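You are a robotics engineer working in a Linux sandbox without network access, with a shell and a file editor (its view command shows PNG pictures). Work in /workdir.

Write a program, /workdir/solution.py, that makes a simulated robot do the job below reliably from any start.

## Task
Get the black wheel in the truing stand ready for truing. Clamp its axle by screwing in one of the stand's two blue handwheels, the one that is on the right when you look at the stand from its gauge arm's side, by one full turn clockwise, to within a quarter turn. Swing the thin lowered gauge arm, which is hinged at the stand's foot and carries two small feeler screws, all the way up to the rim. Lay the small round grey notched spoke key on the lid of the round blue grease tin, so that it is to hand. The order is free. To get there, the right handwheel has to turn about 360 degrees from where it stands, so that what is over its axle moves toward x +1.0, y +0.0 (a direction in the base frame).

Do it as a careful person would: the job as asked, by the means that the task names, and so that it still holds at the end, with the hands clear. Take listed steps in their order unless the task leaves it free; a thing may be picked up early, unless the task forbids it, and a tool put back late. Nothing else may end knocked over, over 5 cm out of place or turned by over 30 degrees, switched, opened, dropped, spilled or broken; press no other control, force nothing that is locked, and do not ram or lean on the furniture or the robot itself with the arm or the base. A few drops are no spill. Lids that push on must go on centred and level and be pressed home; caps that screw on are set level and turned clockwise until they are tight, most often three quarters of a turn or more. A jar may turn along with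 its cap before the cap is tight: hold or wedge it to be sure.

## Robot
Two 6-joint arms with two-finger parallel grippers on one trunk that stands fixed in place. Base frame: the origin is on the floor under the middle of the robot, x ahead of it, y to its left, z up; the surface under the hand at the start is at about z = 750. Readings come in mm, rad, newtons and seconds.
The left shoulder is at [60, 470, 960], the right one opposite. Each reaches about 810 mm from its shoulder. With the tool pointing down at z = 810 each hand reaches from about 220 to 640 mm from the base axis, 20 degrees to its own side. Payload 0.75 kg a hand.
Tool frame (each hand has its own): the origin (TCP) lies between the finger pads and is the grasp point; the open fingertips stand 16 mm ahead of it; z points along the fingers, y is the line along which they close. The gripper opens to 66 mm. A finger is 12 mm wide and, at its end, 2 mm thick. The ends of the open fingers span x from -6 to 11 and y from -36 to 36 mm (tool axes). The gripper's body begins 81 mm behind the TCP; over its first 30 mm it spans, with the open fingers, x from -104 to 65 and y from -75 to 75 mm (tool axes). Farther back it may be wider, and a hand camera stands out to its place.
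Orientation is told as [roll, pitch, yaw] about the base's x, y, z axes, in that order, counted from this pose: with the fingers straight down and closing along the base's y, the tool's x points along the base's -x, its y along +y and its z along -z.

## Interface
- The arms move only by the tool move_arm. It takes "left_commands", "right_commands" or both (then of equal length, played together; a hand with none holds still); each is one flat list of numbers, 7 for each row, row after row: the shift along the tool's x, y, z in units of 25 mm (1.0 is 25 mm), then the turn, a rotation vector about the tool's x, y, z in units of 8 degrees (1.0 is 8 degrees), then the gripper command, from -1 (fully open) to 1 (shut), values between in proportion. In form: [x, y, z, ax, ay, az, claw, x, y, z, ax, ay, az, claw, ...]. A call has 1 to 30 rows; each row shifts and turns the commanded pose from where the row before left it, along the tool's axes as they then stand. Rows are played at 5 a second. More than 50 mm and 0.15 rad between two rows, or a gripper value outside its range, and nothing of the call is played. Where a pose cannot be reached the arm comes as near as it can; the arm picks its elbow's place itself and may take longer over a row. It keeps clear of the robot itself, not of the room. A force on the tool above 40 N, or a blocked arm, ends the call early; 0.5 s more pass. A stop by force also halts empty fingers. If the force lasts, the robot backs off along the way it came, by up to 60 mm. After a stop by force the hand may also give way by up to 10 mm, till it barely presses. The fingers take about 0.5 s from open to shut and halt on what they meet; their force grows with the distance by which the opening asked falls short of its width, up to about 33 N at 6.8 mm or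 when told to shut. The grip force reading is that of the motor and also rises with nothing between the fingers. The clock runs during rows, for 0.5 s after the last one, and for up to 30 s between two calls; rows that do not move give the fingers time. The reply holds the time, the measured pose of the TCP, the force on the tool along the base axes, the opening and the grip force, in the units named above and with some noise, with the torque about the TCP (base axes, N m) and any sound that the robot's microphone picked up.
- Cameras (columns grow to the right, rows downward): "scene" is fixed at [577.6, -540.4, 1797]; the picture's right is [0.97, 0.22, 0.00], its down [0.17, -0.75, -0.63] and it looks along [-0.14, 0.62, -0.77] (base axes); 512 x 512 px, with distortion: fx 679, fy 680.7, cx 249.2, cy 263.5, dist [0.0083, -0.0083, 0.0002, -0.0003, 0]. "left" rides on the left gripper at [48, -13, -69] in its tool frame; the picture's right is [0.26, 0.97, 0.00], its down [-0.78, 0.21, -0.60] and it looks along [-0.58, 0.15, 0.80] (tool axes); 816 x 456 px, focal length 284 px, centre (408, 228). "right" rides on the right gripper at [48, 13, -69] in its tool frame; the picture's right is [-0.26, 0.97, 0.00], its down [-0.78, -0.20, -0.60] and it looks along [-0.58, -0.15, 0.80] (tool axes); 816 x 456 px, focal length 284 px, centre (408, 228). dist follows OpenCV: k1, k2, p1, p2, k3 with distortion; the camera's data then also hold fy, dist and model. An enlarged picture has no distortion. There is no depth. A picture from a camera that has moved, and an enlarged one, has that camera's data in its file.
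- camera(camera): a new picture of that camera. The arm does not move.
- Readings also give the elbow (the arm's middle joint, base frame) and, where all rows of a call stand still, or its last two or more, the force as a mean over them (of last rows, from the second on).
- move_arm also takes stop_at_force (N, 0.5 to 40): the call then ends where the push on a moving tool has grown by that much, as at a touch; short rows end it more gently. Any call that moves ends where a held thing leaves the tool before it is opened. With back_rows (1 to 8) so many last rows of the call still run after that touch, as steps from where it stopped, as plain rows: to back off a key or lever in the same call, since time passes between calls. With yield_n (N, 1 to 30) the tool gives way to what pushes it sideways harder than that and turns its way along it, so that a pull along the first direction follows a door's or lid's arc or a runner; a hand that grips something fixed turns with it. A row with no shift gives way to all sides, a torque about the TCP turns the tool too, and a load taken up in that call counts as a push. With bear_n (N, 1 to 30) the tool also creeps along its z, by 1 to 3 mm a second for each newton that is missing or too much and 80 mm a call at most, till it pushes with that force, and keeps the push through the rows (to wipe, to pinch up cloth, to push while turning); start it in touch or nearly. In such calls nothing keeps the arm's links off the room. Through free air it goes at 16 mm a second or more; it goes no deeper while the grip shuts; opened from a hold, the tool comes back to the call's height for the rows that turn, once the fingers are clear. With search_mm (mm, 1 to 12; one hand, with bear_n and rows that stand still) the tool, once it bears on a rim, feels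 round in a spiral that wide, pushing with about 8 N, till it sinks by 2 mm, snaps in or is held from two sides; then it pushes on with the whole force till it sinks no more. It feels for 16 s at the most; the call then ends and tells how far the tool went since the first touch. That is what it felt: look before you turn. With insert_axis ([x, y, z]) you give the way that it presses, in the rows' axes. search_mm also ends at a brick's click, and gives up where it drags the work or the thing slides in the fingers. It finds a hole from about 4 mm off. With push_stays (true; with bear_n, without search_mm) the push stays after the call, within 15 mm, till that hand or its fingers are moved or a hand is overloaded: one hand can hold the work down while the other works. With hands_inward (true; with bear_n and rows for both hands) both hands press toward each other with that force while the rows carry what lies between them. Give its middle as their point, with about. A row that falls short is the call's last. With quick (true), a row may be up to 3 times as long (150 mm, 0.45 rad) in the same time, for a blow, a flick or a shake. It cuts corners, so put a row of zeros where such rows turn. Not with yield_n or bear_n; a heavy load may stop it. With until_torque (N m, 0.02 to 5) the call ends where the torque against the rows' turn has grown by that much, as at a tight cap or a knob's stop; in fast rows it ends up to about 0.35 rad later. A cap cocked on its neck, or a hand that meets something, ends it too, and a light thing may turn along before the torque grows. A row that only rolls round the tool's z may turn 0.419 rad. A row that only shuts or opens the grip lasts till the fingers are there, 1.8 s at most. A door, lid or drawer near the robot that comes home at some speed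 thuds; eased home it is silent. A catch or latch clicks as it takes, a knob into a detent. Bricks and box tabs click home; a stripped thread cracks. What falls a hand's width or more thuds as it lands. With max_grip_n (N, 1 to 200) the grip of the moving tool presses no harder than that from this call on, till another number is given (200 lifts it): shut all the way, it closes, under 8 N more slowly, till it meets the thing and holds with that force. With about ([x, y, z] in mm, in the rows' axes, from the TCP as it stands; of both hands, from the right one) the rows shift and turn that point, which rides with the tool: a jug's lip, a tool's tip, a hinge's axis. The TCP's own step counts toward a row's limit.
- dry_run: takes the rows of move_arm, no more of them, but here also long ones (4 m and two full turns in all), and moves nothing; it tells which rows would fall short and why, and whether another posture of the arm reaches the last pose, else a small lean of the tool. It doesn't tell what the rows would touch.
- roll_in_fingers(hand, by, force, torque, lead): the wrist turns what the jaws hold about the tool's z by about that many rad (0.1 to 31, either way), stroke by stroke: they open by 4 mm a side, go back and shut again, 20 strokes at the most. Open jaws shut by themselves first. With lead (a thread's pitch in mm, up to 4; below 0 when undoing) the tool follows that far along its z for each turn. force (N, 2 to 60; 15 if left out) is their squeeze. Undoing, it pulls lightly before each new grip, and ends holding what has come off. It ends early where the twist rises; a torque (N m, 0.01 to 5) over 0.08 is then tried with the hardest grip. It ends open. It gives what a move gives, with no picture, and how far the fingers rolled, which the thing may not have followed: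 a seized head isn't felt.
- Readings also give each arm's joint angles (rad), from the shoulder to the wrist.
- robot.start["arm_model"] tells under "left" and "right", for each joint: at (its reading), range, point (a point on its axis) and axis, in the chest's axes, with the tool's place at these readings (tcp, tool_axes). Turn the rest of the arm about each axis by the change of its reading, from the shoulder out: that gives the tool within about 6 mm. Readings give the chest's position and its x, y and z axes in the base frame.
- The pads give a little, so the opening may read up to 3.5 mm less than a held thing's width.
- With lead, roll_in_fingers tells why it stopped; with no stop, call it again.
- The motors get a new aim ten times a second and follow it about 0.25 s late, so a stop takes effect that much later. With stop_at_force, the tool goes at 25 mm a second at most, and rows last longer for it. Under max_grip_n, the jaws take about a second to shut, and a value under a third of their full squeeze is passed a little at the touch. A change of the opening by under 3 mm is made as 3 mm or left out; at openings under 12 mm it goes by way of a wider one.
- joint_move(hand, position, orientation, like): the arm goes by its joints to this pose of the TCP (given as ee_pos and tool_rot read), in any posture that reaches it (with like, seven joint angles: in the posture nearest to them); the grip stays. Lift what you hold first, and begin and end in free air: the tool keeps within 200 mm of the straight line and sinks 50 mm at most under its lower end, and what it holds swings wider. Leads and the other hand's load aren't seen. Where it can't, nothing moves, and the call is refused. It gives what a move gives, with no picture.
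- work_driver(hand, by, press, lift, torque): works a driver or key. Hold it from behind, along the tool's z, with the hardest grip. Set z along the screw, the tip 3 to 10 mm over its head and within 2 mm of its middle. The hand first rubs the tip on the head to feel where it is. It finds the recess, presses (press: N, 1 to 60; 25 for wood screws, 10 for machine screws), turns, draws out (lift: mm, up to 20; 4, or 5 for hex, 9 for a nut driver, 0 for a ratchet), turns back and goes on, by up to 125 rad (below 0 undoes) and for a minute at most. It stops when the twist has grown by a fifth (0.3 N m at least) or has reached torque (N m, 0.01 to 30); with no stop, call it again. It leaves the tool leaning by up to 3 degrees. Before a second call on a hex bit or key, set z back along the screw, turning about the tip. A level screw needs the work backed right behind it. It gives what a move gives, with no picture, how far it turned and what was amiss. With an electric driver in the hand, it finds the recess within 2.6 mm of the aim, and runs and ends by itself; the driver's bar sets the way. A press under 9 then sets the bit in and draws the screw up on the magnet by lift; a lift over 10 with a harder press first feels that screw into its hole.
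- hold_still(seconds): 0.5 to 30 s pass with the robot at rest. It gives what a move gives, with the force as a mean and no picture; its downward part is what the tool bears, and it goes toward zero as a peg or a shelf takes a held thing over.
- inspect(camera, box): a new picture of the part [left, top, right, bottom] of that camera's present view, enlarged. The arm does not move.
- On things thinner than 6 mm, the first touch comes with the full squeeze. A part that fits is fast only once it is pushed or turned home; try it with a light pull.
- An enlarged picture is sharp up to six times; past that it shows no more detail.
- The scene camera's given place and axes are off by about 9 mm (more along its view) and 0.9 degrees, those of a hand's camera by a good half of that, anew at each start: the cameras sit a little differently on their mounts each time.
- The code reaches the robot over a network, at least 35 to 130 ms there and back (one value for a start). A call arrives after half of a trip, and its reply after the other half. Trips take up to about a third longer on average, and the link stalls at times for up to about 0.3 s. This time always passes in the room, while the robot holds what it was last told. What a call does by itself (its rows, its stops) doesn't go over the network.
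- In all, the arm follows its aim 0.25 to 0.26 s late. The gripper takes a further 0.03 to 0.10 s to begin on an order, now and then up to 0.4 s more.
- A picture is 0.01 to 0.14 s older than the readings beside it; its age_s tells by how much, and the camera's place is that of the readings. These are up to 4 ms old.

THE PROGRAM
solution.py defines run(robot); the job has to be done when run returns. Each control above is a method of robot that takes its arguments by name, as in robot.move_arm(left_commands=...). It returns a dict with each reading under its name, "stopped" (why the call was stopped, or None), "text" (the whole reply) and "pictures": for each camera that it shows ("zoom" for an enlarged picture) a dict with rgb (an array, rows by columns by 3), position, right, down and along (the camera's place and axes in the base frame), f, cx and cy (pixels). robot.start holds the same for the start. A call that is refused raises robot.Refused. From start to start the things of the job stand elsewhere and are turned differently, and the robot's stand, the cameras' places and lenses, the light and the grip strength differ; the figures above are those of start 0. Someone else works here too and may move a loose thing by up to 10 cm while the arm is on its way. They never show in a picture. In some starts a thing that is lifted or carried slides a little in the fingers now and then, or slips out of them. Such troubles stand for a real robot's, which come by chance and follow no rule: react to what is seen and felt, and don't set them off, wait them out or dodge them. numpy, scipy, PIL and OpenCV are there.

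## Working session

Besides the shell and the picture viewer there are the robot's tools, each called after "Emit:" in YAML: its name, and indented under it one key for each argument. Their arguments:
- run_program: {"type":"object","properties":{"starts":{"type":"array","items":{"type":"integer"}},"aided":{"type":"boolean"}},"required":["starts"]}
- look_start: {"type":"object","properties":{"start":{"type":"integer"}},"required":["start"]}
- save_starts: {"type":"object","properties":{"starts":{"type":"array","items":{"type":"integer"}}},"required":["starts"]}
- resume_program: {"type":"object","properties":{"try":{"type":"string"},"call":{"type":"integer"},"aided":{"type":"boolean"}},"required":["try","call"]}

Start 0 reads:
time_s: 0.0
left_ee_pos: [300.6, 470.3, 1157.7]
left_tool_rot: [0.0, 0.007, -0.002]
left_wrist_force: [0.0, -0.2, 0.1]
left_ft_torque: [0.0, 0.01, -0.01]
left_width: 65.9
left_gripper_force: 0.0
left_joint angles: [-0.002, -0.335, 0.0, 1.585, 0.0, 1.901, -0.003]
left_elbow: [17.0, 470.0, 1263.0]
right_ee_pos: [300.3, -469.7, 1158.3]
right_tool_rot: [0.002, 0.007, 0.003]
right_wrist_force: [0.1, -1.0, 0.6]
right_ft_torque: [0.02, -0.04, -0.03]
right_width: 65.9
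right_gripper_force: 0.1
right_joint angles: [0.002, -0.337, 0.0, 1.585, 0.002, 1.901, -0.003]
right_elbow: [17.0, -469.9, 1263.1]
chest position: [-0.0, 0.0, 960.0]
chest axes: [[1.0, 0.0, 0.0], [0.0, 1.0, 0.0], [0.0, 0.0, 1.0]]
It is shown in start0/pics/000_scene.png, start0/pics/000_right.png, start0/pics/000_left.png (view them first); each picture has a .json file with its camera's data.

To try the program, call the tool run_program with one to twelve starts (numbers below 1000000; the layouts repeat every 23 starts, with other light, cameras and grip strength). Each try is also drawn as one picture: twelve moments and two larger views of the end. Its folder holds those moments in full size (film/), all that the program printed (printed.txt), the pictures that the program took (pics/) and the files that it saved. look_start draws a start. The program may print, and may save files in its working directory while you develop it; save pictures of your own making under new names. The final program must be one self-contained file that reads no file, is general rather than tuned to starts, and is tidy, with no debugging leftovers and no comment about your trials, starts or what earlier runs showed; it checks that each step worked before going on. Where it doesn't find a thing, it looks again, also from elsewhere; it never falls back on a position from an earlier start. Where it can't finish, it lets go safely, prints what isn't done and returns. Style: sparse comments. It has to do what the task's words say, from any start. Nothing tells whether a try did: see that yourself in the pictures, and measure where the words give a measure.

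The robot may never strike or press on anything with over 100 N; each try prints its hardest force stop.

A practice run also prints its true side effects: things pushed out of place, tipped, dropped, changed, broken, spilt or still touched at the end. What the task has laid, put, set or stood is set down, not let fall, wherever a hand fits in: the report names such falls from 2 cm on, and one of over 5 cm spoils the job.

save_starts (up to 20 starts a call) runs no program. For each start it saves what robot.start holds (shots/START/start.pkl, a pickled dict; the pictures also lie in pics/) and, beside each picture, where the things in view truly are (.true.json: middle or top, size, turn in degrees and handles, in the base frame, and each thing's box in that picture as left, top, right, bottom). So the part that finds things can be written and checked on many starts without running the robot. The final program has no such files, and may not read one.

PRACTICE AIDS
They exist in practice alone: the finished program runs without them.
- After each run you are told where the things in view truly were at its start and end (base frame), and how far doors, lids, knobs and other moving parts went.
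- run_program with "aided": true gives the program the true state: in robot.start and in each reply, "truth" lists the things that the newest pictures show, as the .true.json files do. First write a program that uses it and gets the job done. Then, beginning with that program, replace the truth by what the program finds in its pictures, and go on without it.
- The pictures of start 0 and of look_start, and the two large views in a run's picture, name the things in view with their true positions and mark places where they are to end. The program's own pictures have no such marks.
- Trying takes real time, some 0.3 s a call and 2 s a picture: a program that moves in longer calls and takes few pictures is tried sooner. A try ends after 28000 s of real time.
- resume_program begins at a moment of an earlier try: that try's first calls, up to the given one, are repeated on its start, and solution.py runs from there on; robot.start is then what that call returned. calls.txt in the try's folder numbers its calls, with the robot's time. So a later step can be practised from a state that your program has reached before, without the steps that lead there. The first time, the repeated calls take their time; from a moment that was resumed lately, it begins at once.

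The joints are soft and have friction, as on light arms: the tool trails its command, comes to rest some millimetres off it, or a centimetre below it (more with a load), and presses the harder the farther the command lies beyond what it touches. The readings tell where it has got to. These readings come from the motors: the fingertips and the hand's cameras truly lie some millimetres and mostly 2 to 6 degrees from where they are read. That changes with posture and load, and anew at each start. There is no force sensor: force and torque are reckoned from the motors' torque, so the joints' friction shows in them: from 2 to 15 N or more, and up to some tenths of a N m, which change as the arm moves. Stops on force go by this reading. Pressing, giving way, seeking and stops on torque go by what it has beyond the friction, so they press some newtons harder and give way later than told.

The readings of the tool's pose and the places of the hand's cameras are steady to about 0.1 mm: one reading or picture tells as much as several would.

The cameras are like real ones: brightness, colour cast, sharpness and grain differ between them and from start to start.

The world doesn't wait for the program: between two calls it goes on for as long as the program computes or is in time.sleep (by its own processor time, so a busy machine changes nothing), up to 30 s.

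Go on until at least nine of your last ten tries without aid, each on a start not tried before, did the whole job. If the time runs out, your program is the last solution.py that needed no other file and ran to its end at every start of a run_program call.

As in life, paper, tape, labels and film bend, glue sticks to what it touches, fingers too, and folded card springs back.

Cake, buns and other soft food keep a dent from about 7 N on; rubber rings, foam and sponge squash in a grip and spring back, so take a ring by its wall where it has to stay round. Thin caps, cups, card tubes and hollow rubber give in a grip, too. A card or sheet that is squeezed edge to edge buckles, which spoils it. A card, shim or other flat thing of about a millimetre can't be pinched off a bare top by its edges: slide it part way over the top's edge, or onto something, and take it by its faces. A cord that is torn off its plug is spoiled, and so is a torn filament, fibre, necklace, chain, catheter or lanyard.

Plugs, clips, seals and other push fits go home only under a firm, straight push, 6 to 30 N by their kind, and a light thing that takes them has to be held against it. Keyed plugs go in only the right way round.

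```bash
cd /workdir; ls -laR . | head -50; cat start0/pics/*.json; nproc; free -g; python3 -c "import cv2, scipy, numpy; print(cv2.__version__, scipy.__version__, numpy.__version__)"; pip list 2>/dev/null
```

```text
.:
total 16
drwxr-xr-x  4 agent agent 4096 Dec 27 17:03 .
drwxr-xr-x 22 root  root  4096 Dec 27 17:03 ..
drwxr-xr-x  2 agent agent 4096 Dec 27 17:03 pics
drwxr-xr-x  3 agent agent 4096 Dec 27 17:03 start0

./pics:
total 8
drwxr-xr-x 2 agent agent 4096 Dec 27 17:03 .
drwxr-xr-x 4 agent agent 4096 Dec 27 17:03 ..

./start0:
total 12
drwxr-xr-x 3 agent agent 4096 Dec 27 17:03 .
drwxr-xr-x 4 agent agent 4096 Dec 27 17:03 ..
drwxr-xr-x 2 agent agent 4096 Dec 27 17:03 pics

./start0/pics:
total 1592
drwxr-xr-x 2 agent agent   4096 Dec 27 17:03 .
drwxr-xr-x 3 agent agent   4096 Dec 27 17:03 ..
-rw-r--r-- 1 agent agent    196 Jan  1  1970 000_left.json
-rw-r--r-- 1 agent agent 595144 Jan  1  1970 000_left.png
-rw-r--r-- 1 agent agent    197 Jan  1  1970 000_right.json
-rw-r--r-- 1 agent agent 590039 Jan  1  1970 000_right.png
-rw-r--r-- 1 agent agent    274 Jan  1  1970 000_scene.json
-rw-r--r-- 1 agent agent 415203 Jan  1  1970 000_scene.png
{"position": [253.9, 457.9, 1227.9], "right": [-0.2541, 0.9672, 0.0025], "down": [0.7801, 0.2034, 0.5916], "along": [0.5717, 0.1523, -0.8062], "f": 284.2, "cx": 408.0, "cy": 228.0, "age_s": 0.112}{"position": [252.9, -457.3, 1227.9], "right": [0.2527, 0.9675, 0.0007], "down": [0.7796, -0.204, 0.5921], "along": [0.5729, -0.1491, -0.8059], "f": 284.2, "cx": 408.0, "cy": 228.0, "age_s": 0.102}{"position": [577.6, -540.4, 1797.0], "right": [0.9745, 0.2245, 0.0], "down": [0.1735, -0.7532, -0.6345], "along": [-0.1424, 0.6183, -0.773], "f": 679.0, "cx": 249.2, "cy": 263.5, "fy": 680.7, "dist": [0.0083, -0.0083, 0.0002, -0.0003, 0], "model":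 "radial", "age_s": 0.087}2
               total        used        free      shared  buff/cache   available
Mem:               3           0           3           0           0           3
Swap:              0           0           0
4.12.0 1.16.1 2.3.5
```

View /workdir/start0/pics/000_scene.png

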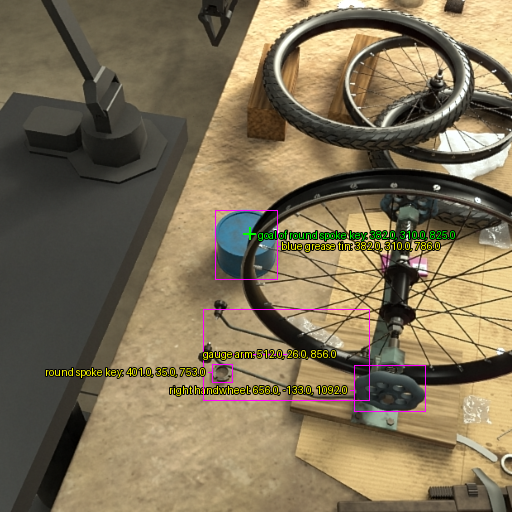

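View /workdir/start0/pics/000_right.png

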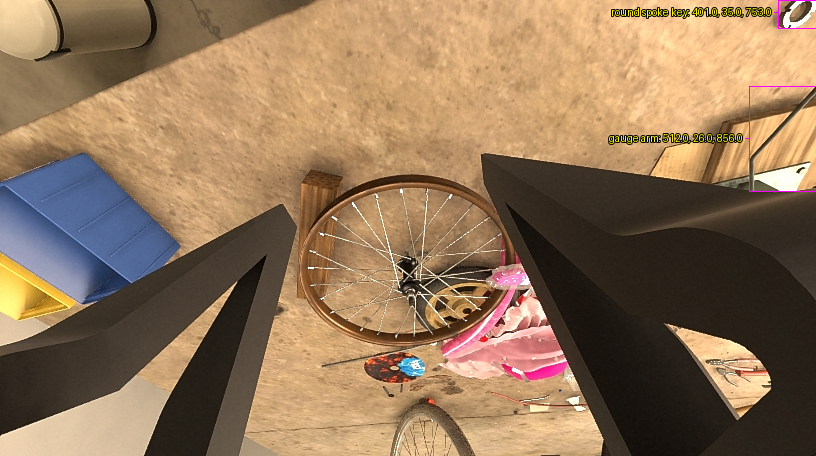

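View /workdir/start0/pics/000_left.png

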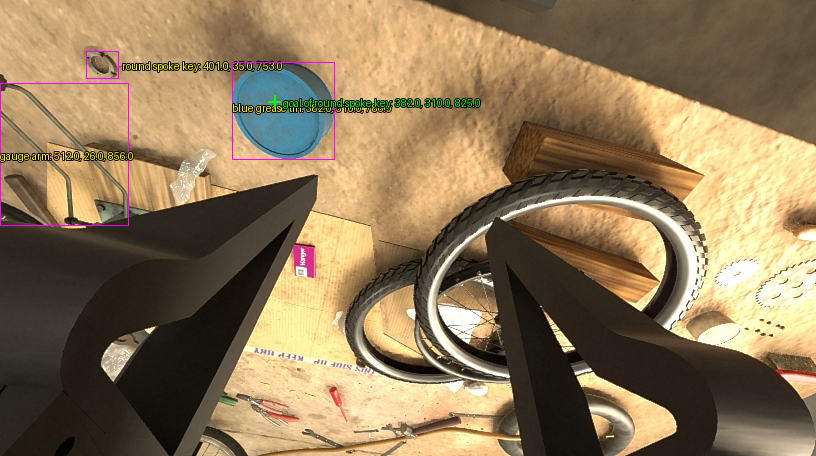

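Emit:
save_starts:
  starts: [0,1,2,3,4,5,6,7,8,9,10,11,12,13,14,15,16,17,18,19]

```text
shots/0: start.pkl, pics/000_scene.true.json, pics/000_right.true.json, pics/000_left.true.json
shots/1: start.pkl, pics/000_scene.true.json, pics/000_right.true.json, pics/000_left.true.json
shots/2: start.pkl, pics/000_scene.true.json, pics/000_right.true.json, pics/000_left.true.json
shots/3: start.pkl, pics/000_scene.true.json, pics/000_right.true.json, pics/000_left.true.json
shots/4: start.pkl, pics/000_scene.true.json, pics/000_right.true.json, pics/000_left.true.json
shots/5: start.pkl, pics/000_scene.true.json, pics/000_right.true.json, pics/000_left.true.json
shots/6: start.pkl, pics/000_scene.true.json, pics/000_right.true.json, pics/000_left.true.json
shots/7: start.pkl, pics/000_scene.true.json, pics/000_right.true.json, pics/000_left.true.json
shots/8: start.pkl, pics/000_scene.true.json, pics/000_right.true.json, pics/000_left.true.json
shots/9: start.pkl, pics/000_scene.true.json, pics/000_right.true.json, pics/000_left.true.json
shots/10: start.pkl, pics/000_scene.true.json, pics/000_right.true.json, pics/000_left.true.json
shots/11: start.pkl, pics/000_scene.true.json, pics/000_right.true.json, pics/000_left.true.json
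shots/12: start.pkl, pics/000_scene.true.json, pics/000_right.true.json, pics/000_left.true.json
shots/13: start.pkl, pics/000_scene.true.json, pics/000_right.true.json, pics/000_left.true.json
shots/14: start.pkl, pics/000_scene.true.json, pics/000_right.true.json, pics/000_left.true.json
shots/15: start.pkl, pics/000_scene.true.json, pics/000_right.true.json, pics/000_left.true.json
shots/16: start.pkl, pics/000_scene.true.json, pics/000_right.true.json, pics/000_left.true.json
shots/17: start.pkl, pics/000_scene.true.json, pics/000_right.true.json, pics/000_left.true.json
shots/18: start.pkl, pics/000_scene.true.json, pics/000_right.true.json, pics/000_left.true.json
shots/19: start.pkl, pics/000_scene.true.json, pics/000_right.true.json, pics/000_left.true.json
```

Emit:
look_start:
  start: 1

```text
time_s: 0.0
left_ee_pos: [300.2, 470.3, 1158.5]
left_tool_rot: [0.0, 0.007, 0.0]
left_wrist_force: [-0.7, 0.3, 0.0]
left_ft_torque: [-0.03, -0.04, -0.01]
left_width: 66.1
left_gripper_force: 0.1
left_joint angles: [-0.002, -0.337, 0.0, 1.585, 0.0, 1.901, -0.003]
left_elbow: [16.9, 469.8, 1262.8]
right_ee_pos: [300.4, -469.6, 1158.7]
right_tool_rot: [0.003, 0.003, -0.002]
right_wrist_force: [0.7, -0.4, 0.4]
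right_ft_torque: [0.0, 0.01, -0.03]
right_width: 66.1
right_gripper_force: 0.0
right_joint angles: [0.0, -0.337, 0.0, 1.583, 0.003, 1.901, 0.002]
right_elbow: [17.1, -470.0, 1263.0]
chest position: [0.0, -0.3, 960.1]
chest axes: [[1.0, 0.0, 0.0], [0.0, 1.0, 0.0], [0.0, 0.0, 1.0]]
pictures: runs/002_start1/pics/000_scene.png, runs/002_start1/pics/000_right.png, runs/002_start1/pics/000_left.png
```

Emit:
save_starts:
  starts: [20,21,22,23,24,25,26,27,28,29,30,31,32,33,34,35,36,37,38,39]

```text
shots/20: start.pkl, pics/000_scene.true.json, pics/000_right.true.json, pics/000_left.true.json
shots/21: start.pkl, pics/000_scene.true.json, pics/000_right.true.json, pics/000_left.true.json
shots/22: start.pkl, pics/000_scene.true.json, pics/000_right.true.json, pics/000_left.true.json
shots/23: start.pkl, pics/000_scene.true.json, pics/000_right.true.json, pics/000_left.true.json
shots/24: start.pkl, pics/000_scene.true.json, pics/000_right.true.json, pics/000_left.true.json
shots/25: start.pkl, pics/000_scene.true.json, pics/000_right.true.json, pics/000_left.true.json
shots/26: start.pkl, pics/000_scene.true.json, pics/000_right.true.json, pics/000_left.true.json
shots/27: start.pkl, pics/000_scene.true.json, pics/000_right.true.json, pics/000_left.true.json
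shots/28: start.pkl, pics/000_scene.true.json, pics/000_right.true.json, pics/000_left.true.json
shots/29: start.pkl, pics/000_scene.true.json, pics/000_right.true.json, pics/000_left.true.json
shots/30: start.pkl, pics/000_scene.true.json, pics/000_right.true.json, pics/000_left.true.json
shots/31: start.pkl, pics/000_scene.true.json, pics/000_right.true.json, pics/000_left.true.json
shots/32: start.pkl, pics/000_scene.true.json, pics/000_right.true.json, pics/000_left.true.json
shots/33: start.pkl, pics/000_scene.true.json, pics/000_right.true.json, pics/000_left.true.json
shots/34: start.pkl, pics/000_scene.true.json, pics/000_right.true.json, pics/000_left.true.json
shots/35: start.pkl, pics/000_scene.true.json, pics/000_right.true.json, pics/000_left.true.json
shots/36: start.pkl, pics/000_scene.true.json, pics/000_right.true.json, pics/000_left.true.json
shots/37: start.pkl, pics/000_scene.true.json, pics/000_right.true.json, pics/000_left.true.json
shots/38: start.pkl, pics/000_scene.true.json, pics/000_right.true.json, pics/000_left.true.json
shots/39: start.pkl, pics/000_scene.true.json, pics/000_right.true.json, pics/000_left.true.json
```

```bash
cd /workdir; ls shots/0 shots/0/pics; cat shots/0/pics/*.true.json; python3 -c "
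import pickle
s=pickle.load(open('shots/0/start.pkl','rb'))
for k,v in s.items():
    if k=='pictures':
        for c,p in v.items(): print(c,{a:(b.shape if a=='rgb' else b) for a,b in p.items()})
    else: print(k,repr(v))
"
```

```text
shots/0:
pics
start.pkl

shots/0/pics:
000_left.json
000_left.png
000_left.true.json
000_right.json
000_right.png
000_right.true.json
000_scene.json
000_scene.png
000_scene.true.json
{"time_s": 0.0, "things": [{"name": "right handwheel", "centre": [656.0, -133.0, 1092.0], "handles": [[656.0, -136.0, 1092.0]], "moves": "turns", "axis": [0.0, 1.0, 0.05], "pivot": [656.0, -70.0, 1095.0], "now": -360.0, "shut_open": [2160.0, -3240.0]}, {"name": "gauge arm", "centre": [512.0, 26.0, 856.0], "handles": [[411.0, 51.0, 888.0]], "moves": "turns", "axis": [0.0, -1.0, -0.05], "pivot": [638.0, 36.0, 840.0], "now": 30.2, "shut_open": [0.0, 32.0], "box": [0, 83, 128, 225]}, {"name": "round spoke key", "centre": [401.0, 35.0, 753.0], "size": [35.0, 35.0, 7.0], "yaw": -174.0, "tilt": 0, "foot_top_z": [750.0, 757.0], "box": [86, 51, 118, 78]}, {"name": "blue grease tin", "centre": [382.0, 310.0, 786.0], "size": [120.0, 120.0, 72.0], "yaw": 16.0, "tilt": 0, "foot_top_z": [750.0, 822.0], "box": [232, 62, 334, 159]}]}{"time_s": 0.0, "things": [{"name": "right handwheel", "centre": [656.0, -133.0, 1092.0], "handles": [[656.0, -136.0, 1092.0]], "moves": "turns", "axis": [0.0, 1.0, 0.05], "pivot": [656.0, -70.0, 1095.0], "now": -360.0, "shut_open": [2160.0, -3240.0]}, {"name": "gauge arm", "centre": [512.0, 26.0, 856.0], "handles": [[411.0, 51.0, 888.0]], "moves": "turns", "axis": [0.0, -1.0, -0.05], "pivot": [638.0, 36.0, 840.0], "now": 30.2, "shut_open": [0.0, 32.0], "box": [749, 86, 816, 191]}, {"name": "round spoke key", "centre": [401.0, 35.0, 753.0], "size":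 [35.0, 35.0, 7.0], "yaw": -174.0, "tilt": 0, "foot_top_z": [750.0, 757.0], "box": [778, 0, 816, 28]}, {"name": "blue grease tin", "centre": [382.0, 310.0, 786.0], "size": [120.0, 120.0, 72.0], "yaw": 16.0, "tilt": 0, "foot_top_z": [750.0, 822.0]}]}{"time_s": 0.0, "things": [{"name": "right handwheel", "centre": [656.0, -133.0, 1092.0], "handles": [[656.0, -136.0, 1092.0]], "moves": "turns", "axis": [0.0, 1.0, 0.05], "pivot": [656.0, -70.0, 1095.0], "now": -360.0, "shut_open": [2160.0, -3240.0], "box": [354, 365, 425, 411]}, {"name": "gauge arm", "centre": [512.0, 26.0, 856.0], "handles": [[411.0, 51.0, 888.0]], "moves": "turns", "axis": [0.0, -1.0, -0.05], "pivot": [638.0, 36.0, 840.0], "now": 30.2, "shut_open": [0.0, 32.0], "box": [203, 309, 369, 400]}, {"name": "round spoke key", "centre": [401.0, 35.0, 753.0], "size": [35.0, 35.0, 7.0], "yaw": -174.0, "tilt": 0, "foot_top_z": [750.0, 757.0], "box": [212, 364, 232, 382]}, {"name": "blue grease tin", "centre": [382.0, 310.0, 786.0], "size": [120.0, 120.0, 72.0], "yaw": 16.0, "tilt": 0, "foot_top_z": [750.0, 822.0], "box": [215, 210, 277, 279]}]}stopped None
text 'time_s: 0.0\nleft_ee_pos: [300.6, 470.3, 1157.7]\nleft_tool_rot: [0.0, 0.007, -0.002]\nleft_wrist_force: [0.0, -0.2, 0.1]\nleft_ft_torque: [0.0, 0.01, -0.01]\nleft_width: 65.9\nleft_gripper_force: 0.0\nleft_joint angles: [-0.002, -0.335, 0.0, 1.585, 0.0, 1.901, -0.003]\nleft_elbow: [17.0, 470.0, 1263.0]\nright_ee_pos: [300.3, -469.7, 1158.3]\nright_tool_rot: [0.002, 0.007, 0.003]\nright_wrist_force: [0.1, -1.0, 0.6]\nright_ft_torque: [0.02, -0.04, -0.03]\nright_width: 65.9\nright_gripper_force: 0.1\nright_joint angles: [0.002, -0.337, 0.0, 1.585, 0.002, 1.901, -0.003]\nright_elbow: [17.0, -469.9, 1263.1]\nchest position: [-0.0, 0.0, 960.0]\nchest axes: [[1.0,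 0.0, 0.0], [0.0, 1.0, 0.0], [0.0, 0.0, 1.0]]'
time_s 0.0
left_ee_pos [300.6, 470.3, 1157.7]
left_tool_rot [0.0, 0.007, -0.002]
left_wrist_force [0.0, -0.2, 0.1]
left_ft_torque [0.0, 0.01, -0.01]
left_width 65.9
left_gripper_force 0.0
left_joint angles [-0.002, -0.335, 0.0, 1.585, 0.0, 1.901, -0.003]
left_elbow [17.0, 470.0, 1263.0]
right_ee_pos [300.3, -469.7, 1158.3]
right_tool_rot [0.002, 0.007, 0.003]
right_wrist_force [0.1, -1.0, 0.6]
right_ft_torque [0.02, -0.04, -0.03]
right_width 65.9
right_gripper_force 0.1
right_joint angles [0.002, -0.337, 0.0, 1.585, 0.002, 1.901, -0.003]
right_elbow [17.0, -469.9, 1263.1]
chest position [-0.0, 0.0, 960.0]
chest axes [[1.0, 0.0, 0.0], [0.0, 1.0, 0.0], [0.0, 0.0, 1.0]]
scene {'position': array([ 577.6, -540.4, 1797. ]), 'right': array([0.9745, 0.2245, 0.    ]), 'down': array([ 0.1735, -0.7532, -0.6345]), 'along': array([-0.1424,  0.6183, -0.773 ]), 'f': 679.0, 'cx': 249.2, 'cy': 263.5, 'fy': 680.7, 'dist': array([ 0.0083, -0.0083,  0.0002, -0.0003,  0.    ]), 'model': 'radial', 'age_s': 0.087, 'rgb': (512, 512, 3)}
right {'position': array([ 252.9, -457.3, 1227.9]), 'right': array([2.527e-01, 9.675e-01, 7.000e-04]), 'down': array([ 0.7796, -0.204 ,  0.5921]), 'along': array([ 0.5729, -0.1491, -0.8059]), 'f': 284.2, 'cx': 408.0, 'cy': 228.0, 'age_s': 0.102, 'rgb': (456, 816, 3)}
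left {'position': array([ 253.9,  457.9, 1227.9]), 'right': array([-0.2541,  0.9672,  0.0025]), 'down': array([0.7801, 0.2034, 0.5916]), 'along': array([ 0.5717,  0.1523, -0.8062]), 'f': 284.2, 'cx': 408.0, 'cy': 228.0, 'age_s': 0.112, 'rgb': (456, 816, 3)}
arm_model {'left': {'at': [-0.00175, -0.33563, 0.0, 1.58563, 0.00017, 1.90014, -0.00436], 'range': [[-3.05433, 3.05433], [-1.81514, 1.22173], [0.0, 0.0], [0.03491, 3.10669], [-3.05433, 3.05433], [-1.8326, 2.19911], [-3.05433, 3.05433]], 'point': [[60.0, 470.0, -48.0], [60.0, 470.0, 0.0], [60.0, 470.0, 0.0], [17.4, 469.9, 302.9], [207.2, 470.2, 365.9], [302.1, 470.4, 397.5], [301.2, 470.4, 292.7]], 'axis': [[0.0, 0.0, -1.0], [-0.0017, 1.0, 0.0], [0.0, 0.0, 0.0], [-0.0017, 1.0, 0.0], [-0.949, -0.0016, -0.3153], [-0.0016, 1.0, -0.0001], [0.0086, 0.0001, 1.0]], 'slides': [False, False, False, False, False, False, False], 'tcp': [300.5, 470.4, 197.7], 'tool_axes': [[-1.0, 0.0019, 0.0078], [0.0019, 1.0, -0.0001], [-0.0078, -0.0001, -1.0]]}, 'right': {'at': [0.00105, -0.3365, 0.0, 1.58406, 0.0014, 1.90136, -0.00314], 'range': [[-3.05433, 3.05433], [-1.81514, 1.22173], [0.0, 0.0], [0.03491, 3.10669], [-3.05433, 3.05433], [-1.8326, 2.19911], [-3.05433, 3.05433]], 'point': [[60.0, -470.0, -48.1], [60.0, -470.0, 0.0], [60.0, -470.0, 0.0], [17.2, -470.0, 302.8], [206.8, -469.9, 366.4], [301.6, -469.8, 398.1], [300.9, -469.6, 293.4]], 'axis': [[0.0, 0.0, 1.0], [-0.001, 1.0, 0.0], [0.0, 0.0, 0.0], [-0.001, 1.0, 0.0], [0.9482, 0.0009, 0.3176], [-0.0014, 1.0, 0.0013], [-0.0073, 0.0013, -1.0]], 'slides': [False, False, False, False, False, False, False], 'tcp': [300.3, -469.5, 198.4], 'tool_axes': [[-1.0, -0.0037, 0.0065], [-0.0037, 1.0, 0.0013], [-0.0065, 0.0013, -1.0]]}}
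```

```bash
cd /workdir; python3 -c "
import pickle, json, numpy as np
for i in range(40):
    s=pickle.load(open(f'shots/{i}/start.pkl','rb'))
    T={}
    for c in ['scene','left','right']:
        for t in json.load(open(f'shots/{i}/pics/000_{c}.true.json'))['things']:
            T.setdefault(t['name'],t)
    h=T['right handwheel'];g=T['gauge arm'];k=T['round spoke key'];t=T['blue grease tin']
    print(i,'HW',h['centre'],h['axis'],h['pivot'],h['now'],'G',g['handles'][0],g['pivot'],g['now'],g['shut_open'],'K',k['centre'],k['size'],'T',t['centre'],t['size'], 'cam',s['scene']['position'], list(T.keys())[4:])
"
python3 - <<'E'
from PIL import Image
for j in range(0,24,12):
    W=Image.new('RGB',(2048,1536))
    for i in range(12):
        W.paste(Image.open(f'/workdir/shots/{i+j}/pics/000_scene.png'),((i%4)*512,(i//4)*512))
    W.save(f'/workdir/pics/m_scene{j}.png')
E
```

```text
Traceback (most recent call last):
  File "<string>", line 10, in <module>
    print(i,'HW',h['centre'],h['axis'],h['pivot'],h['now'],'G',g['handles'][0],g['pivot'],g['now'],g['shut_open'],'K',k['centre'],k['size'],'T',t['centre'],t['size'], 'cam',s['scene']['position'], list(T.keys())[4:])
                                                                                                                                                                             ~^^^^^^^^^
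KeyError: 'scene'
```

View /workdir/pics/m_scene0.png

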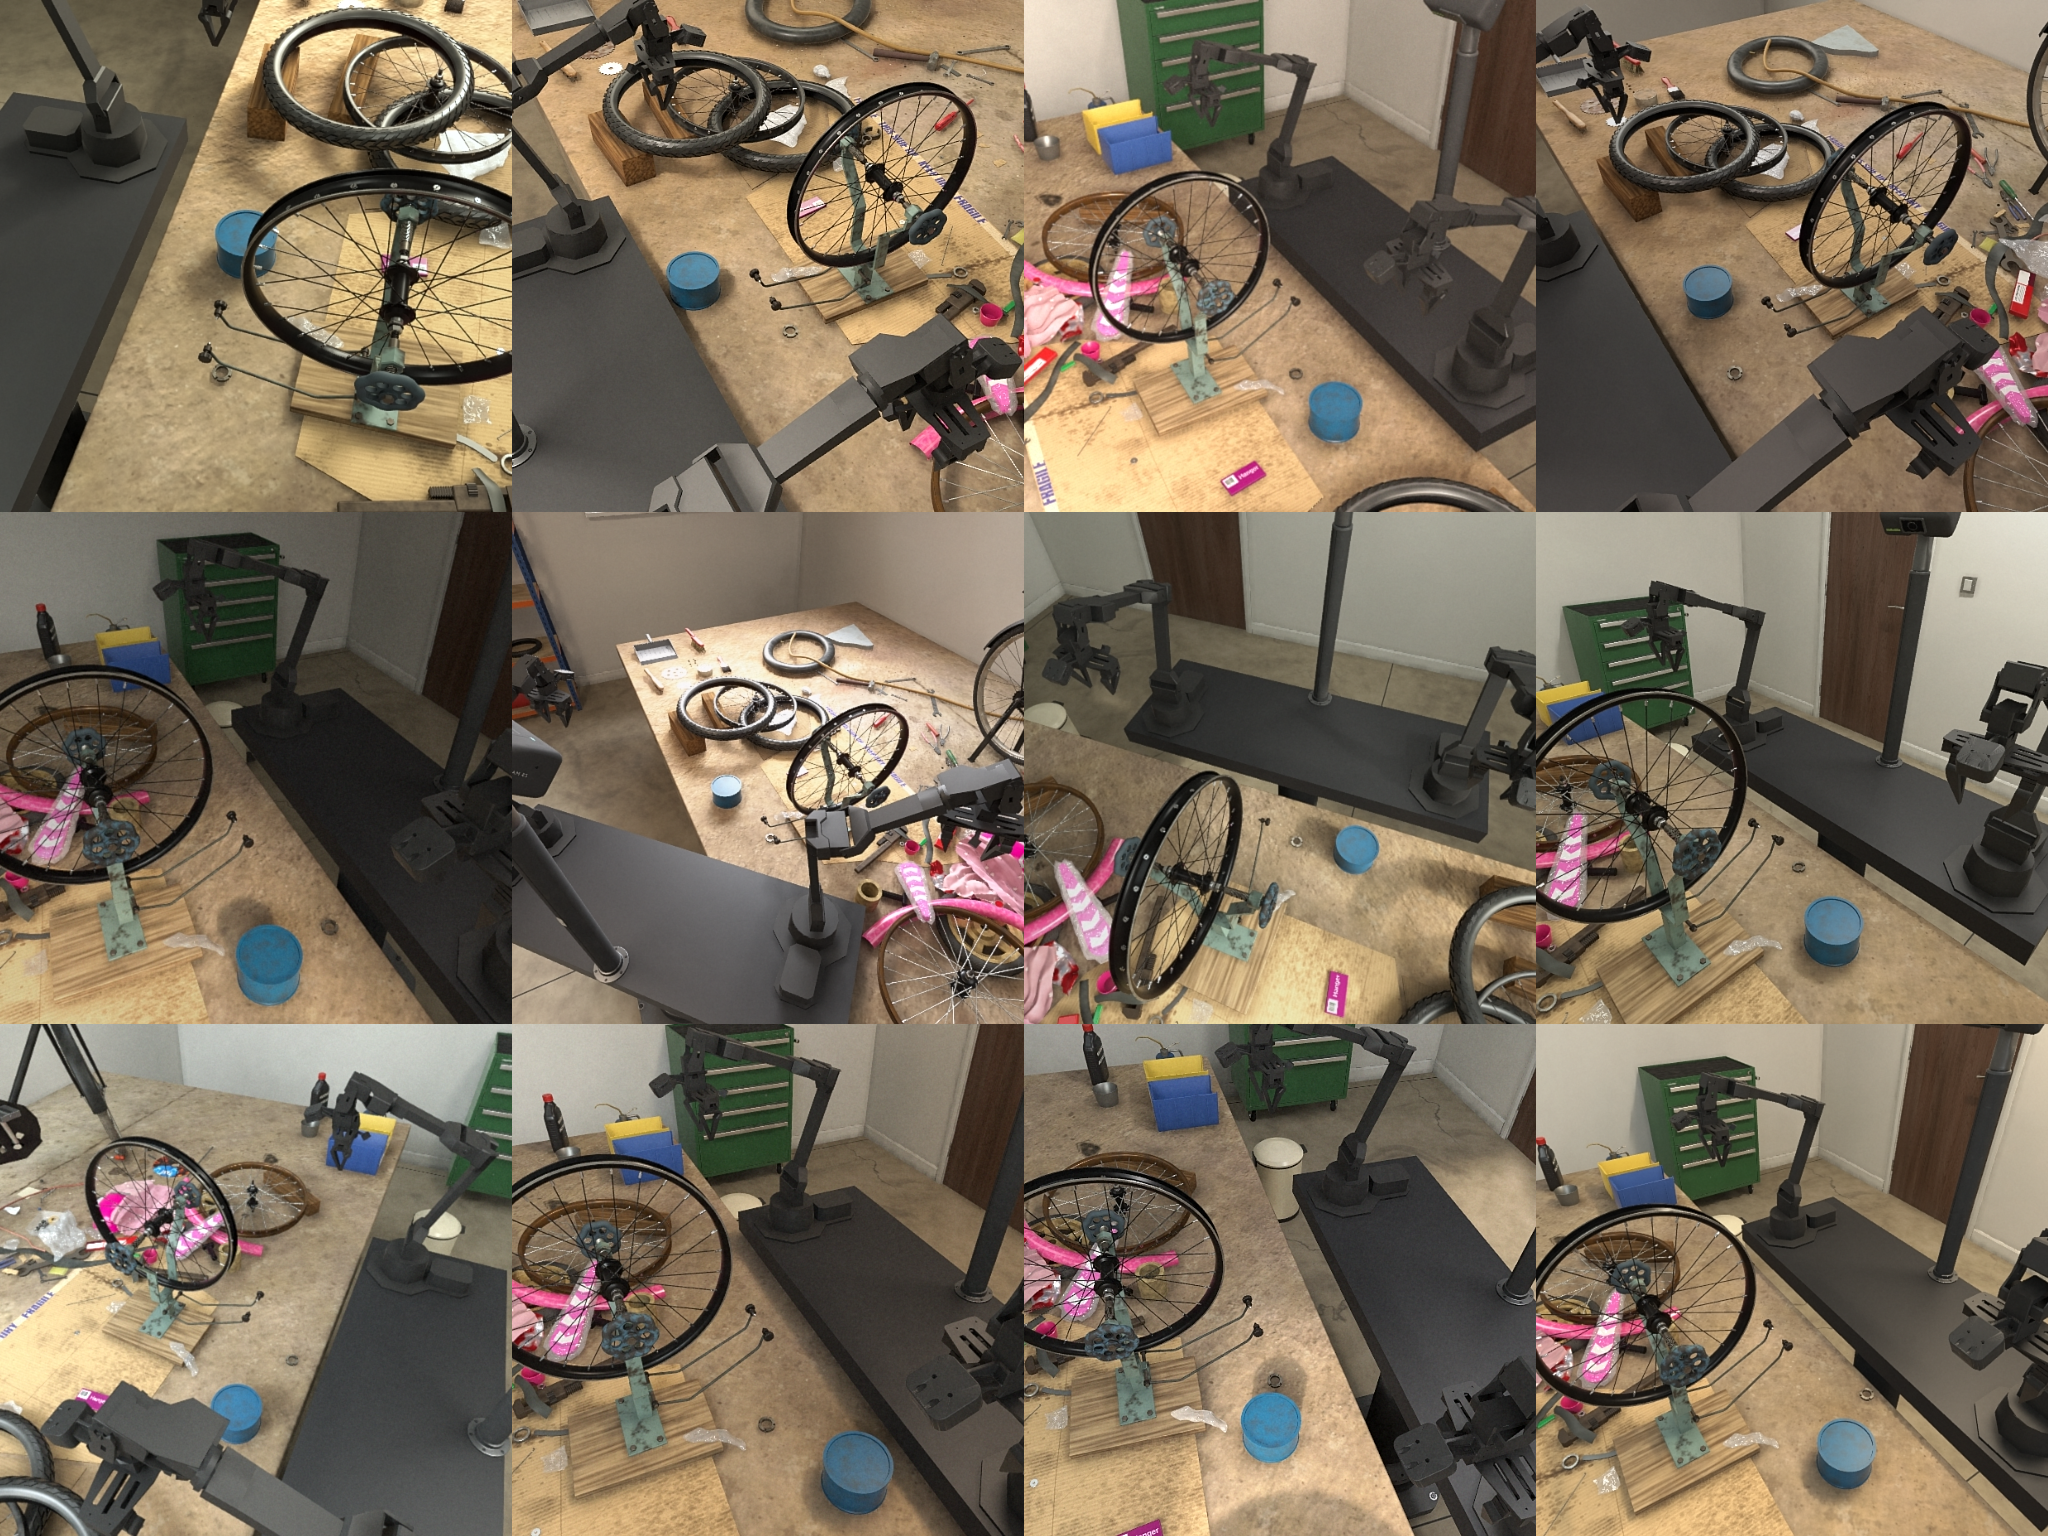

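View /workdir/pics/m_scene12.png

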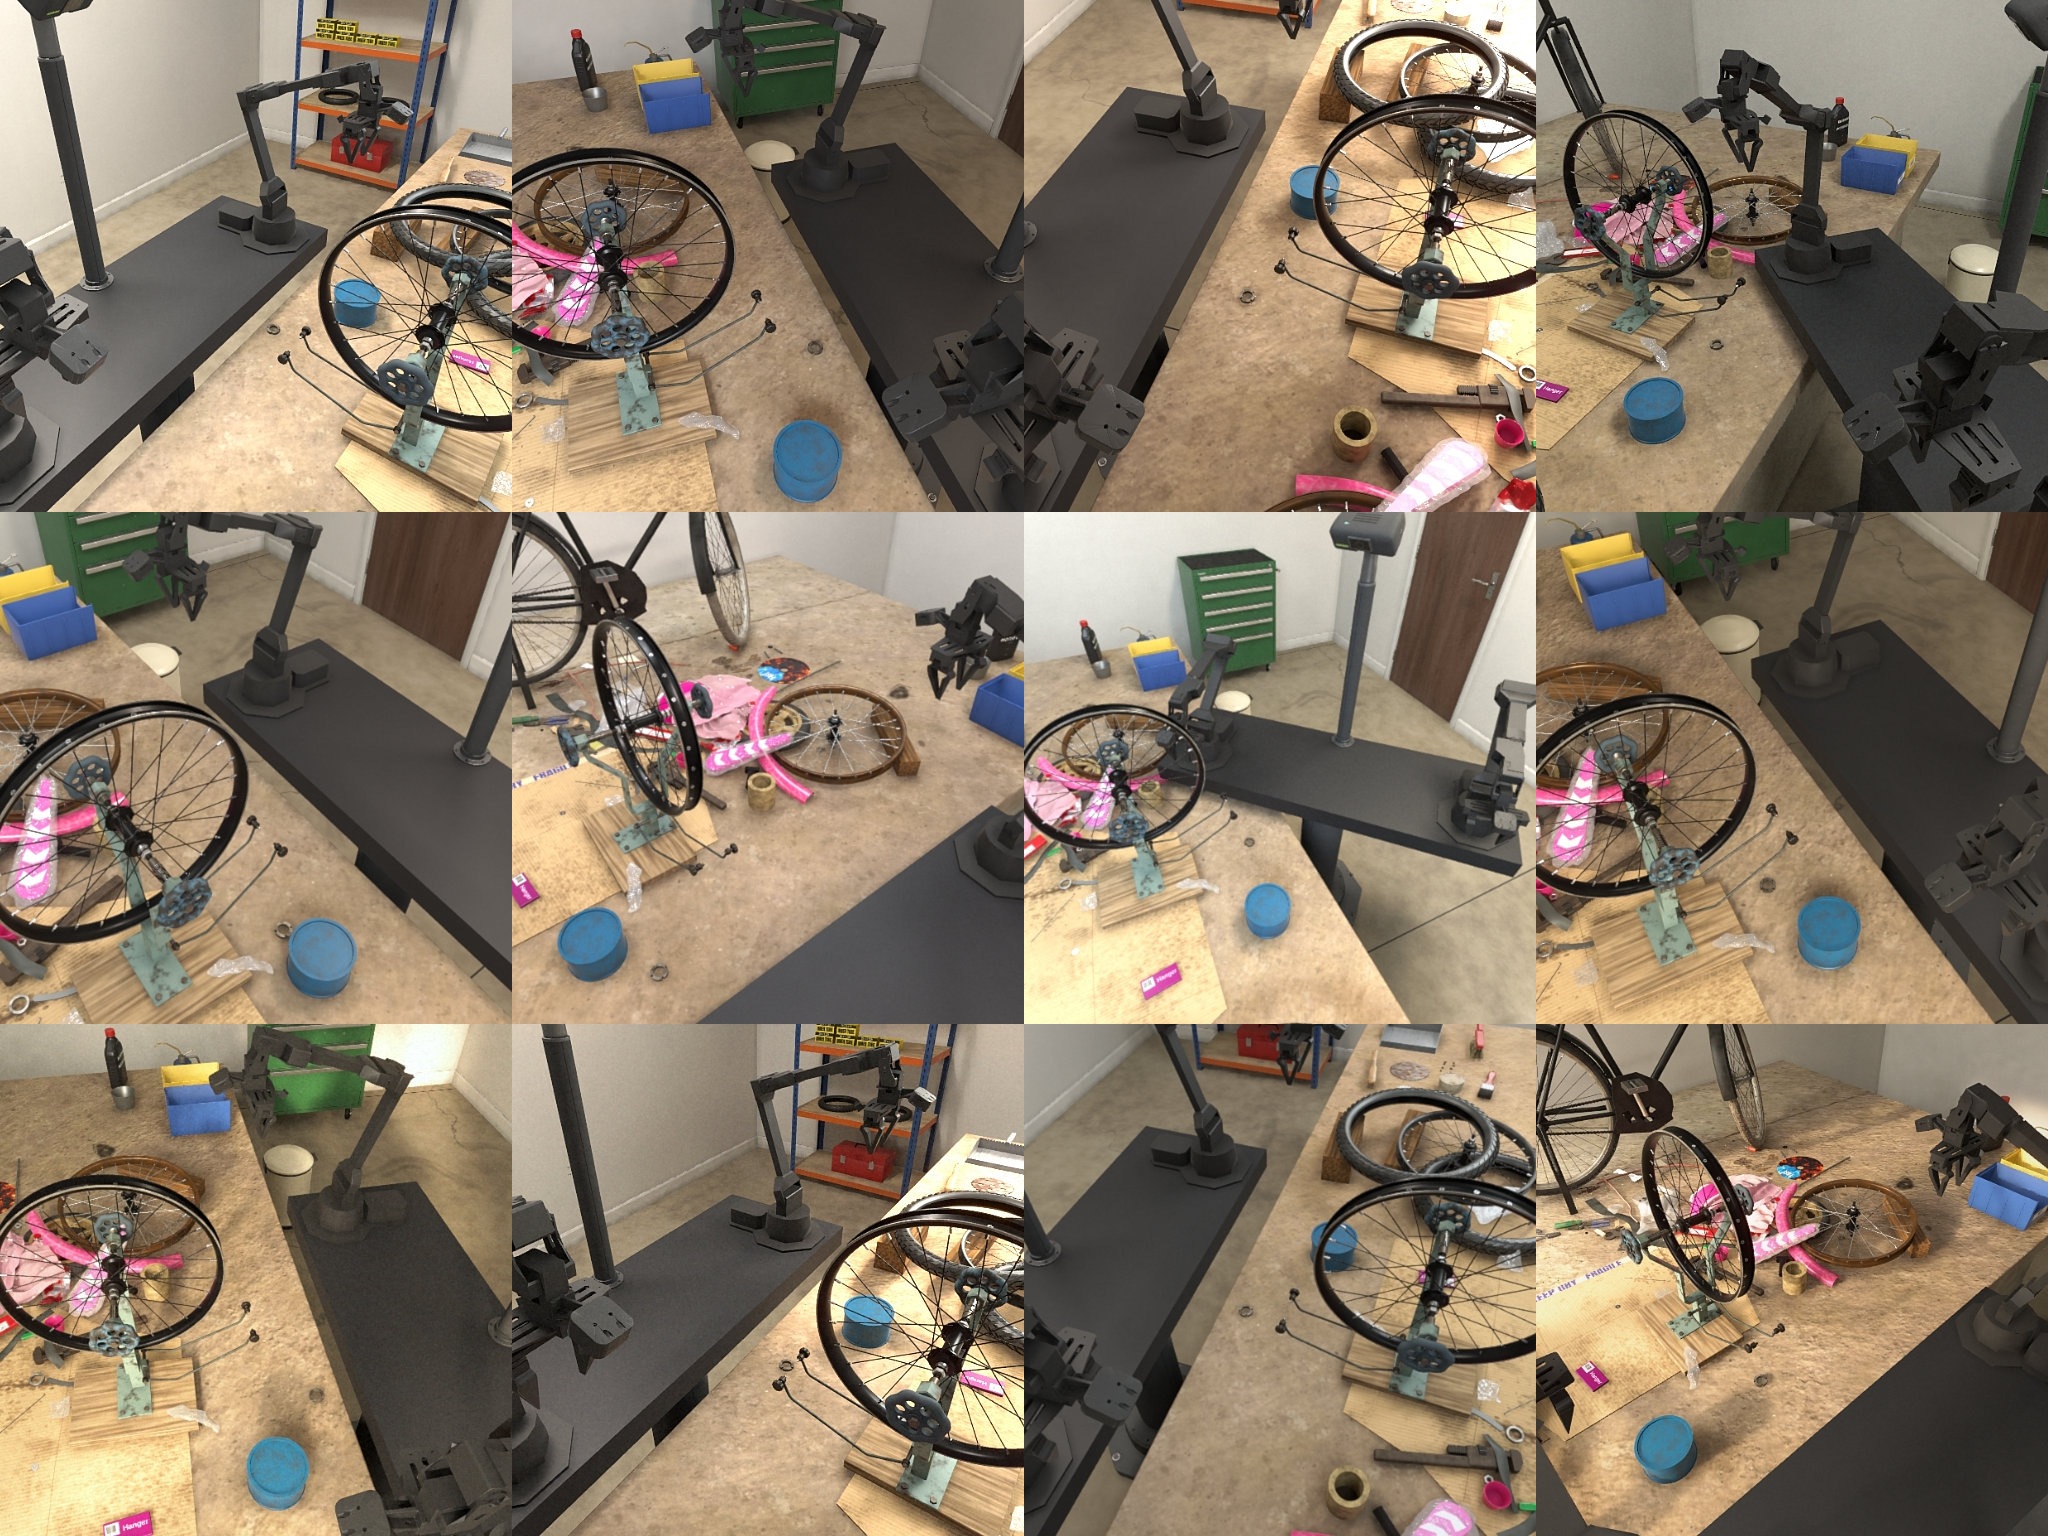

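```bash
cd /workdir; python3 -c "
import pickle, json, numpy as np
for i in range(27):
    s=pickle.load(open(f'shots/{i}/start.pkl','rb'))
    T={}
    for c in ['scene','left','right']:
        for t in json.load(open(f'shots/{i}/pics/000_{c}.true.json'))['things']:
            T.setdefault(t['name'],t)
    h=T['right handwheel'];g=T['gauge arm'];k=T['round spoke key'];t=T['blue grease tin']
    I=lambda v:[int(x) for x in v]
    print(i,'HW',I(h['centre']),h['axis'],h['now'],'G',I(g['handles'][0]),I(g['pivot']),g['now'],'K',I(k['centre']),I(k['size']),'T',I(t['centre']),I(t['size']), 'cam',I(s['pictures']['scene']['position']), int(s['pictures']['scene']['f']),I(s['left_ee_pos']),I(s['chest position']))
"

```

```text
0 HW [656, -133, 1092] [0.0, 1.0, 0.05] -360.0 G [411, 51, 888] [638, 36, 840] 30.2 K [401, 35, 753] [35, 35, 7] T [382, 310, 786] [120, 120, 72] cam [577, -540, 1797] 679 [300, 470, 1157] [0, 0, 960]
1 HW [606, -83, 1092] [0.0, 1.0, 0.05] -360.0 G [361, 101, 888] [588, 86, 840] 30.2 K [403, 58, 753] [35, 35, 7] T [265, 271, 786] [120, 120, 72] cam [-90, -808, 1954] 697 [300, 470, 1158] [0, 0, 960]
2 HW [606, -83, 1092] [0.0, 1.0, 0.05] -360.0 G [361, 101, 888] [588, 86, 840] 30.2 K [388, 189, 753] [35, 35, 7] T [390, 364, 786] [120, 120, 72] cam [1041, 1239, 2015] 697 [300, 470, 1158] [0, 0, 960]
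3 HW [656, -233, 1092] [0.0, 1.0, 0.05] -360.0 G [411, -49, 888] [638, -64, 840] 30.2 K [291, -60, 753] [35, 35, 7] T [346, 164, 786] [120, 120, 72] cam [59, -602, 1688] 470 [300, 470, 1158] [0, 0, 960]
4 HW [656, -133, 1092] [0.0, 1.0, 0.05] -360.0 G [411, 51, 888] [638, 36, 840] 30.2 K [272, 208, 753] [35, 35, 7] T [434, 253, 786] [120, 120, 72] cam [672, 709, 1605] 477 [300, 470, 1158] [0, 0, 960]
5 HW [370, -558, 1092] [0.7, 0.71, 0.05] -360.0 G [327, -254, 888] [477, -426, 840] 30.2 K [374, -242, 753] [35, 35, 7] T [511, -11, 786] [120, 120, 72] cam [-411, -492, 1838] 365 [300, 470, 1158] [0, 0, 959]
6 HW [656, -183, 1092] [0.0, 1.0, 0.05] -360.0 G [411, 1, 888] [638, -14, 840] 30.2 K [346, 89, 753] [35, 35, 7] T [329, 261, 786] [120, 120, 72] cam [865, 201, 1814] 376 [300, 470, 1158] [0, 0, 960]
7 HW [656, -83, 1092] [0.0, 1.0, 0.05] -360.0 G [411, 101, 888] [638, 86, 840] 30.2 K [302, 87, 753] [35, 35, 7] T [406, 292, 786] [120, 120, 72] cam [894, 639, 1536] 420 [300, 470, 1157] [0, 0, 960]
8 HW [656, -233, 1092] [0.0, 1.0, 0.05] -360.0 G [411, -49, 888] [638, -64, 840] 30.2 K [272, -74, 753] [35, 35, 7] T [337, 150, 786] [120, 120, 72] cam [109, 594, 1722] 420 [300, 469, 1158] [0, 0, 959]
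9 HW [606, -183, 1092] [0.0, 1.0, 0.05] -360.0 G [361, 1, 888] [588, -14, 840] 30.2 K [386, 96, 753] [35, 35, 7] T [289, 275, 786] [120, 120, 72] cam [633, 670, 1608] 491 [300, 470, 1158] [0, 0, 960]
10 HW [706, -183, 1092] [0.0, 1.0, 0.05] -360.0 G [461, 1, 888] [688, -14, 840] 30.2 K [414, 40, 753] [35, 35, 7] T [458, 164, 786] [120, 120, 72] cam [600, 631, 1753] 500 [300, 469, 1157] [0, 0, 959]
11 HW [656, -133, 1092] [0.0, 1.0, 0.05] -360.0 G [411, 51, 888] [638, 36, 840] 30.2 K [236, 177, 753] [35, 35, 7] T [394, 287, 786] [120, 120, 72] cam [757, 648, 1630] 429 [300, 469, 1157] [0, 0, 960]
12 HW [656, -133, 1092] [0.0, 1.0, 0.05] -360.0 G [411, 51, 888] [638, 36, 840] 30.2 K [241, 185, 753] [35, 35, 7] T [386, 368, 786] [120, 120, 72] cam [756, -688, 1635] 513 [300, 470, 1157] [0, 0, 960]
13 HW [656, -133, 1092] [0.0, 1.0, 0.05] -360.0 G [411, 51, 888] [638, 36, 840] 30.2 K [275, 24, 753] [35, 35, 7] T [395, 278, 786] [120, 120, 72] cam [591, 667, 1682] 510 [300, 470, 1158] [0, 0, 960]
14 HW [656, -83, 1092] [0.0, 1.0, 0.05] -360.0 G [411, 101, 888] [638, 86, 840] 30.2 K [312, 47, 753] [35, 35, 7] T [376, 376, 786] [120, 120, 72] cam [594, -650, 1749] 561 [300, 469, 1157] [0, 0, 960]
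15 HW [406, -593, 1092] [0.7, 0.71, 0.05] -360.0 G [362, -290, 888] [512, -461, 840] 30.2 K [372, -310, 753] [35, 35, 7] T [554, -107, 786] [120, 120, 72] cam [585, 764, 1650] 550 [300, 470, 1157] [0, 0, 959]
16 HW [656, -183, 1092] [0.0, 1.0, 0.05] -360.0 G [411, 1, 888] [638, -14, 840] 30.2 K [428, 75, 753] [35, 35, 7] T [421, 172, 786] [120, 120, 72] cam [831, 484, 1733] 569 [300, 470, 1157] [0, 0, 960]
17 HW [656, -83, 1092] [0.0, 1.0, 0.05] -360.0 G [411, 101, 888] [638, 86, 840] 30.2 K [337, 245, 753] [35, 35, 7] T [451, 325, 786] [120, 120, 72] cam [-168, 376, 1685] 483 [300, 469, 1157] [0, 0, 960]
18 HW [406, -523, 1092] [0.7, 0.71, 0.05] -360.0 G [362, -219, 888] [512, -391, 840] 30.2 K [319, -176, 753] [35, 35, 7] T [532, -28, 786] [120, 120, 72] cam [988, 163, 1731] 373 [187, 469, 912] [0, 0, 960]
19 HW [656, -133, 1092] [0.0, 1.0, 0.05] -360.0 G [411, 51, 888] [638, 36, 840] 30.2 K [440, 35, 753] [35, 35, 7] T [393, 211, 786] [120, 120, 72] cam [794, 806, 1976] 689 [300, 470, 1157] [0, 0, 960]
20 HW [656, -233, 1092] [0.0, 1.0, 0.05] -360.0 G [411, -49, 888] [638, -64, 840] 30.2 K [260, 35, 753] [35, 35, 7] T [396, 209, 786] [120, 120, 72] cam [519, 592, 1756] 506 [300, 469, 1158] [0, 0, 960]
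21 HW [656, -233, 1092] [0.0, 1.0, 0.05] -360.0 G [411, -49, 888] [638, -64, 840] 30.2 K [302, 63, 753] [35, 35, 7] T [406, 277, 786] [120, 120, 72] cam [726, -695, 1596] 514 [300, 469, 1157] [0, 0, 960]
22 HW [706, -183, 1092] [0.0, 1.0, 0.05] -360.0 G [461, 1, 888] [688, -14, 840] 30.2 K [313, 50, 753] [35, 35, 7] T [469, 304, 786] [120, 120, 72] cam [628, -649, 1729] 496 [300, 470, 1158] [0, 0, 960]
23 HW [656, -133, 1092] [0.0, 1.0, 0.05] -360.0 G [411, 51, 888] [638, 36, 840] 30.2 K [401, 35, 753] [35, 35, 7] T [382, 310, 786] [120, 120, 72] cam [-131, 409, 1707] 441 [300, 470, 1157] [0, 0, 960]
24 HW [606, -83, 1092] [0.0, 1.0, 0.05] -360.0 G [361, 101, 888] [588, 86, 840] 30.2 K [403, 58, 753] [35, 35, 7] T [265, 271, 786] [120, 120, 72] cam [616, -628, 1664] 516 [300, 470, 1158] [0, 0, 960]
25 HW [606, -83, 1092] [0.0, 1.0, 0.05] -360.0 G [361, 101, 888] [588, 86, 840] 30.2 K [388, 189, 753] [35, 35, 7] T [390, 364, 786] [120, 120, 72] cam [525, -618, 1771] 605 [300, 470, 1158] [0, 0, 960]
26 HW [656, -233, 1092] [0.0, 1.0, 0.05] -360.0 G [411, -49, 888] [638, -64, 840] 30.2 K [291, -60, 753] [35, 35, 7] T [346, 164, 786] [120, 120, 72] cam [101, -585, 1720] 464 [300, 470, 1158] [0, 0, 959]
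```

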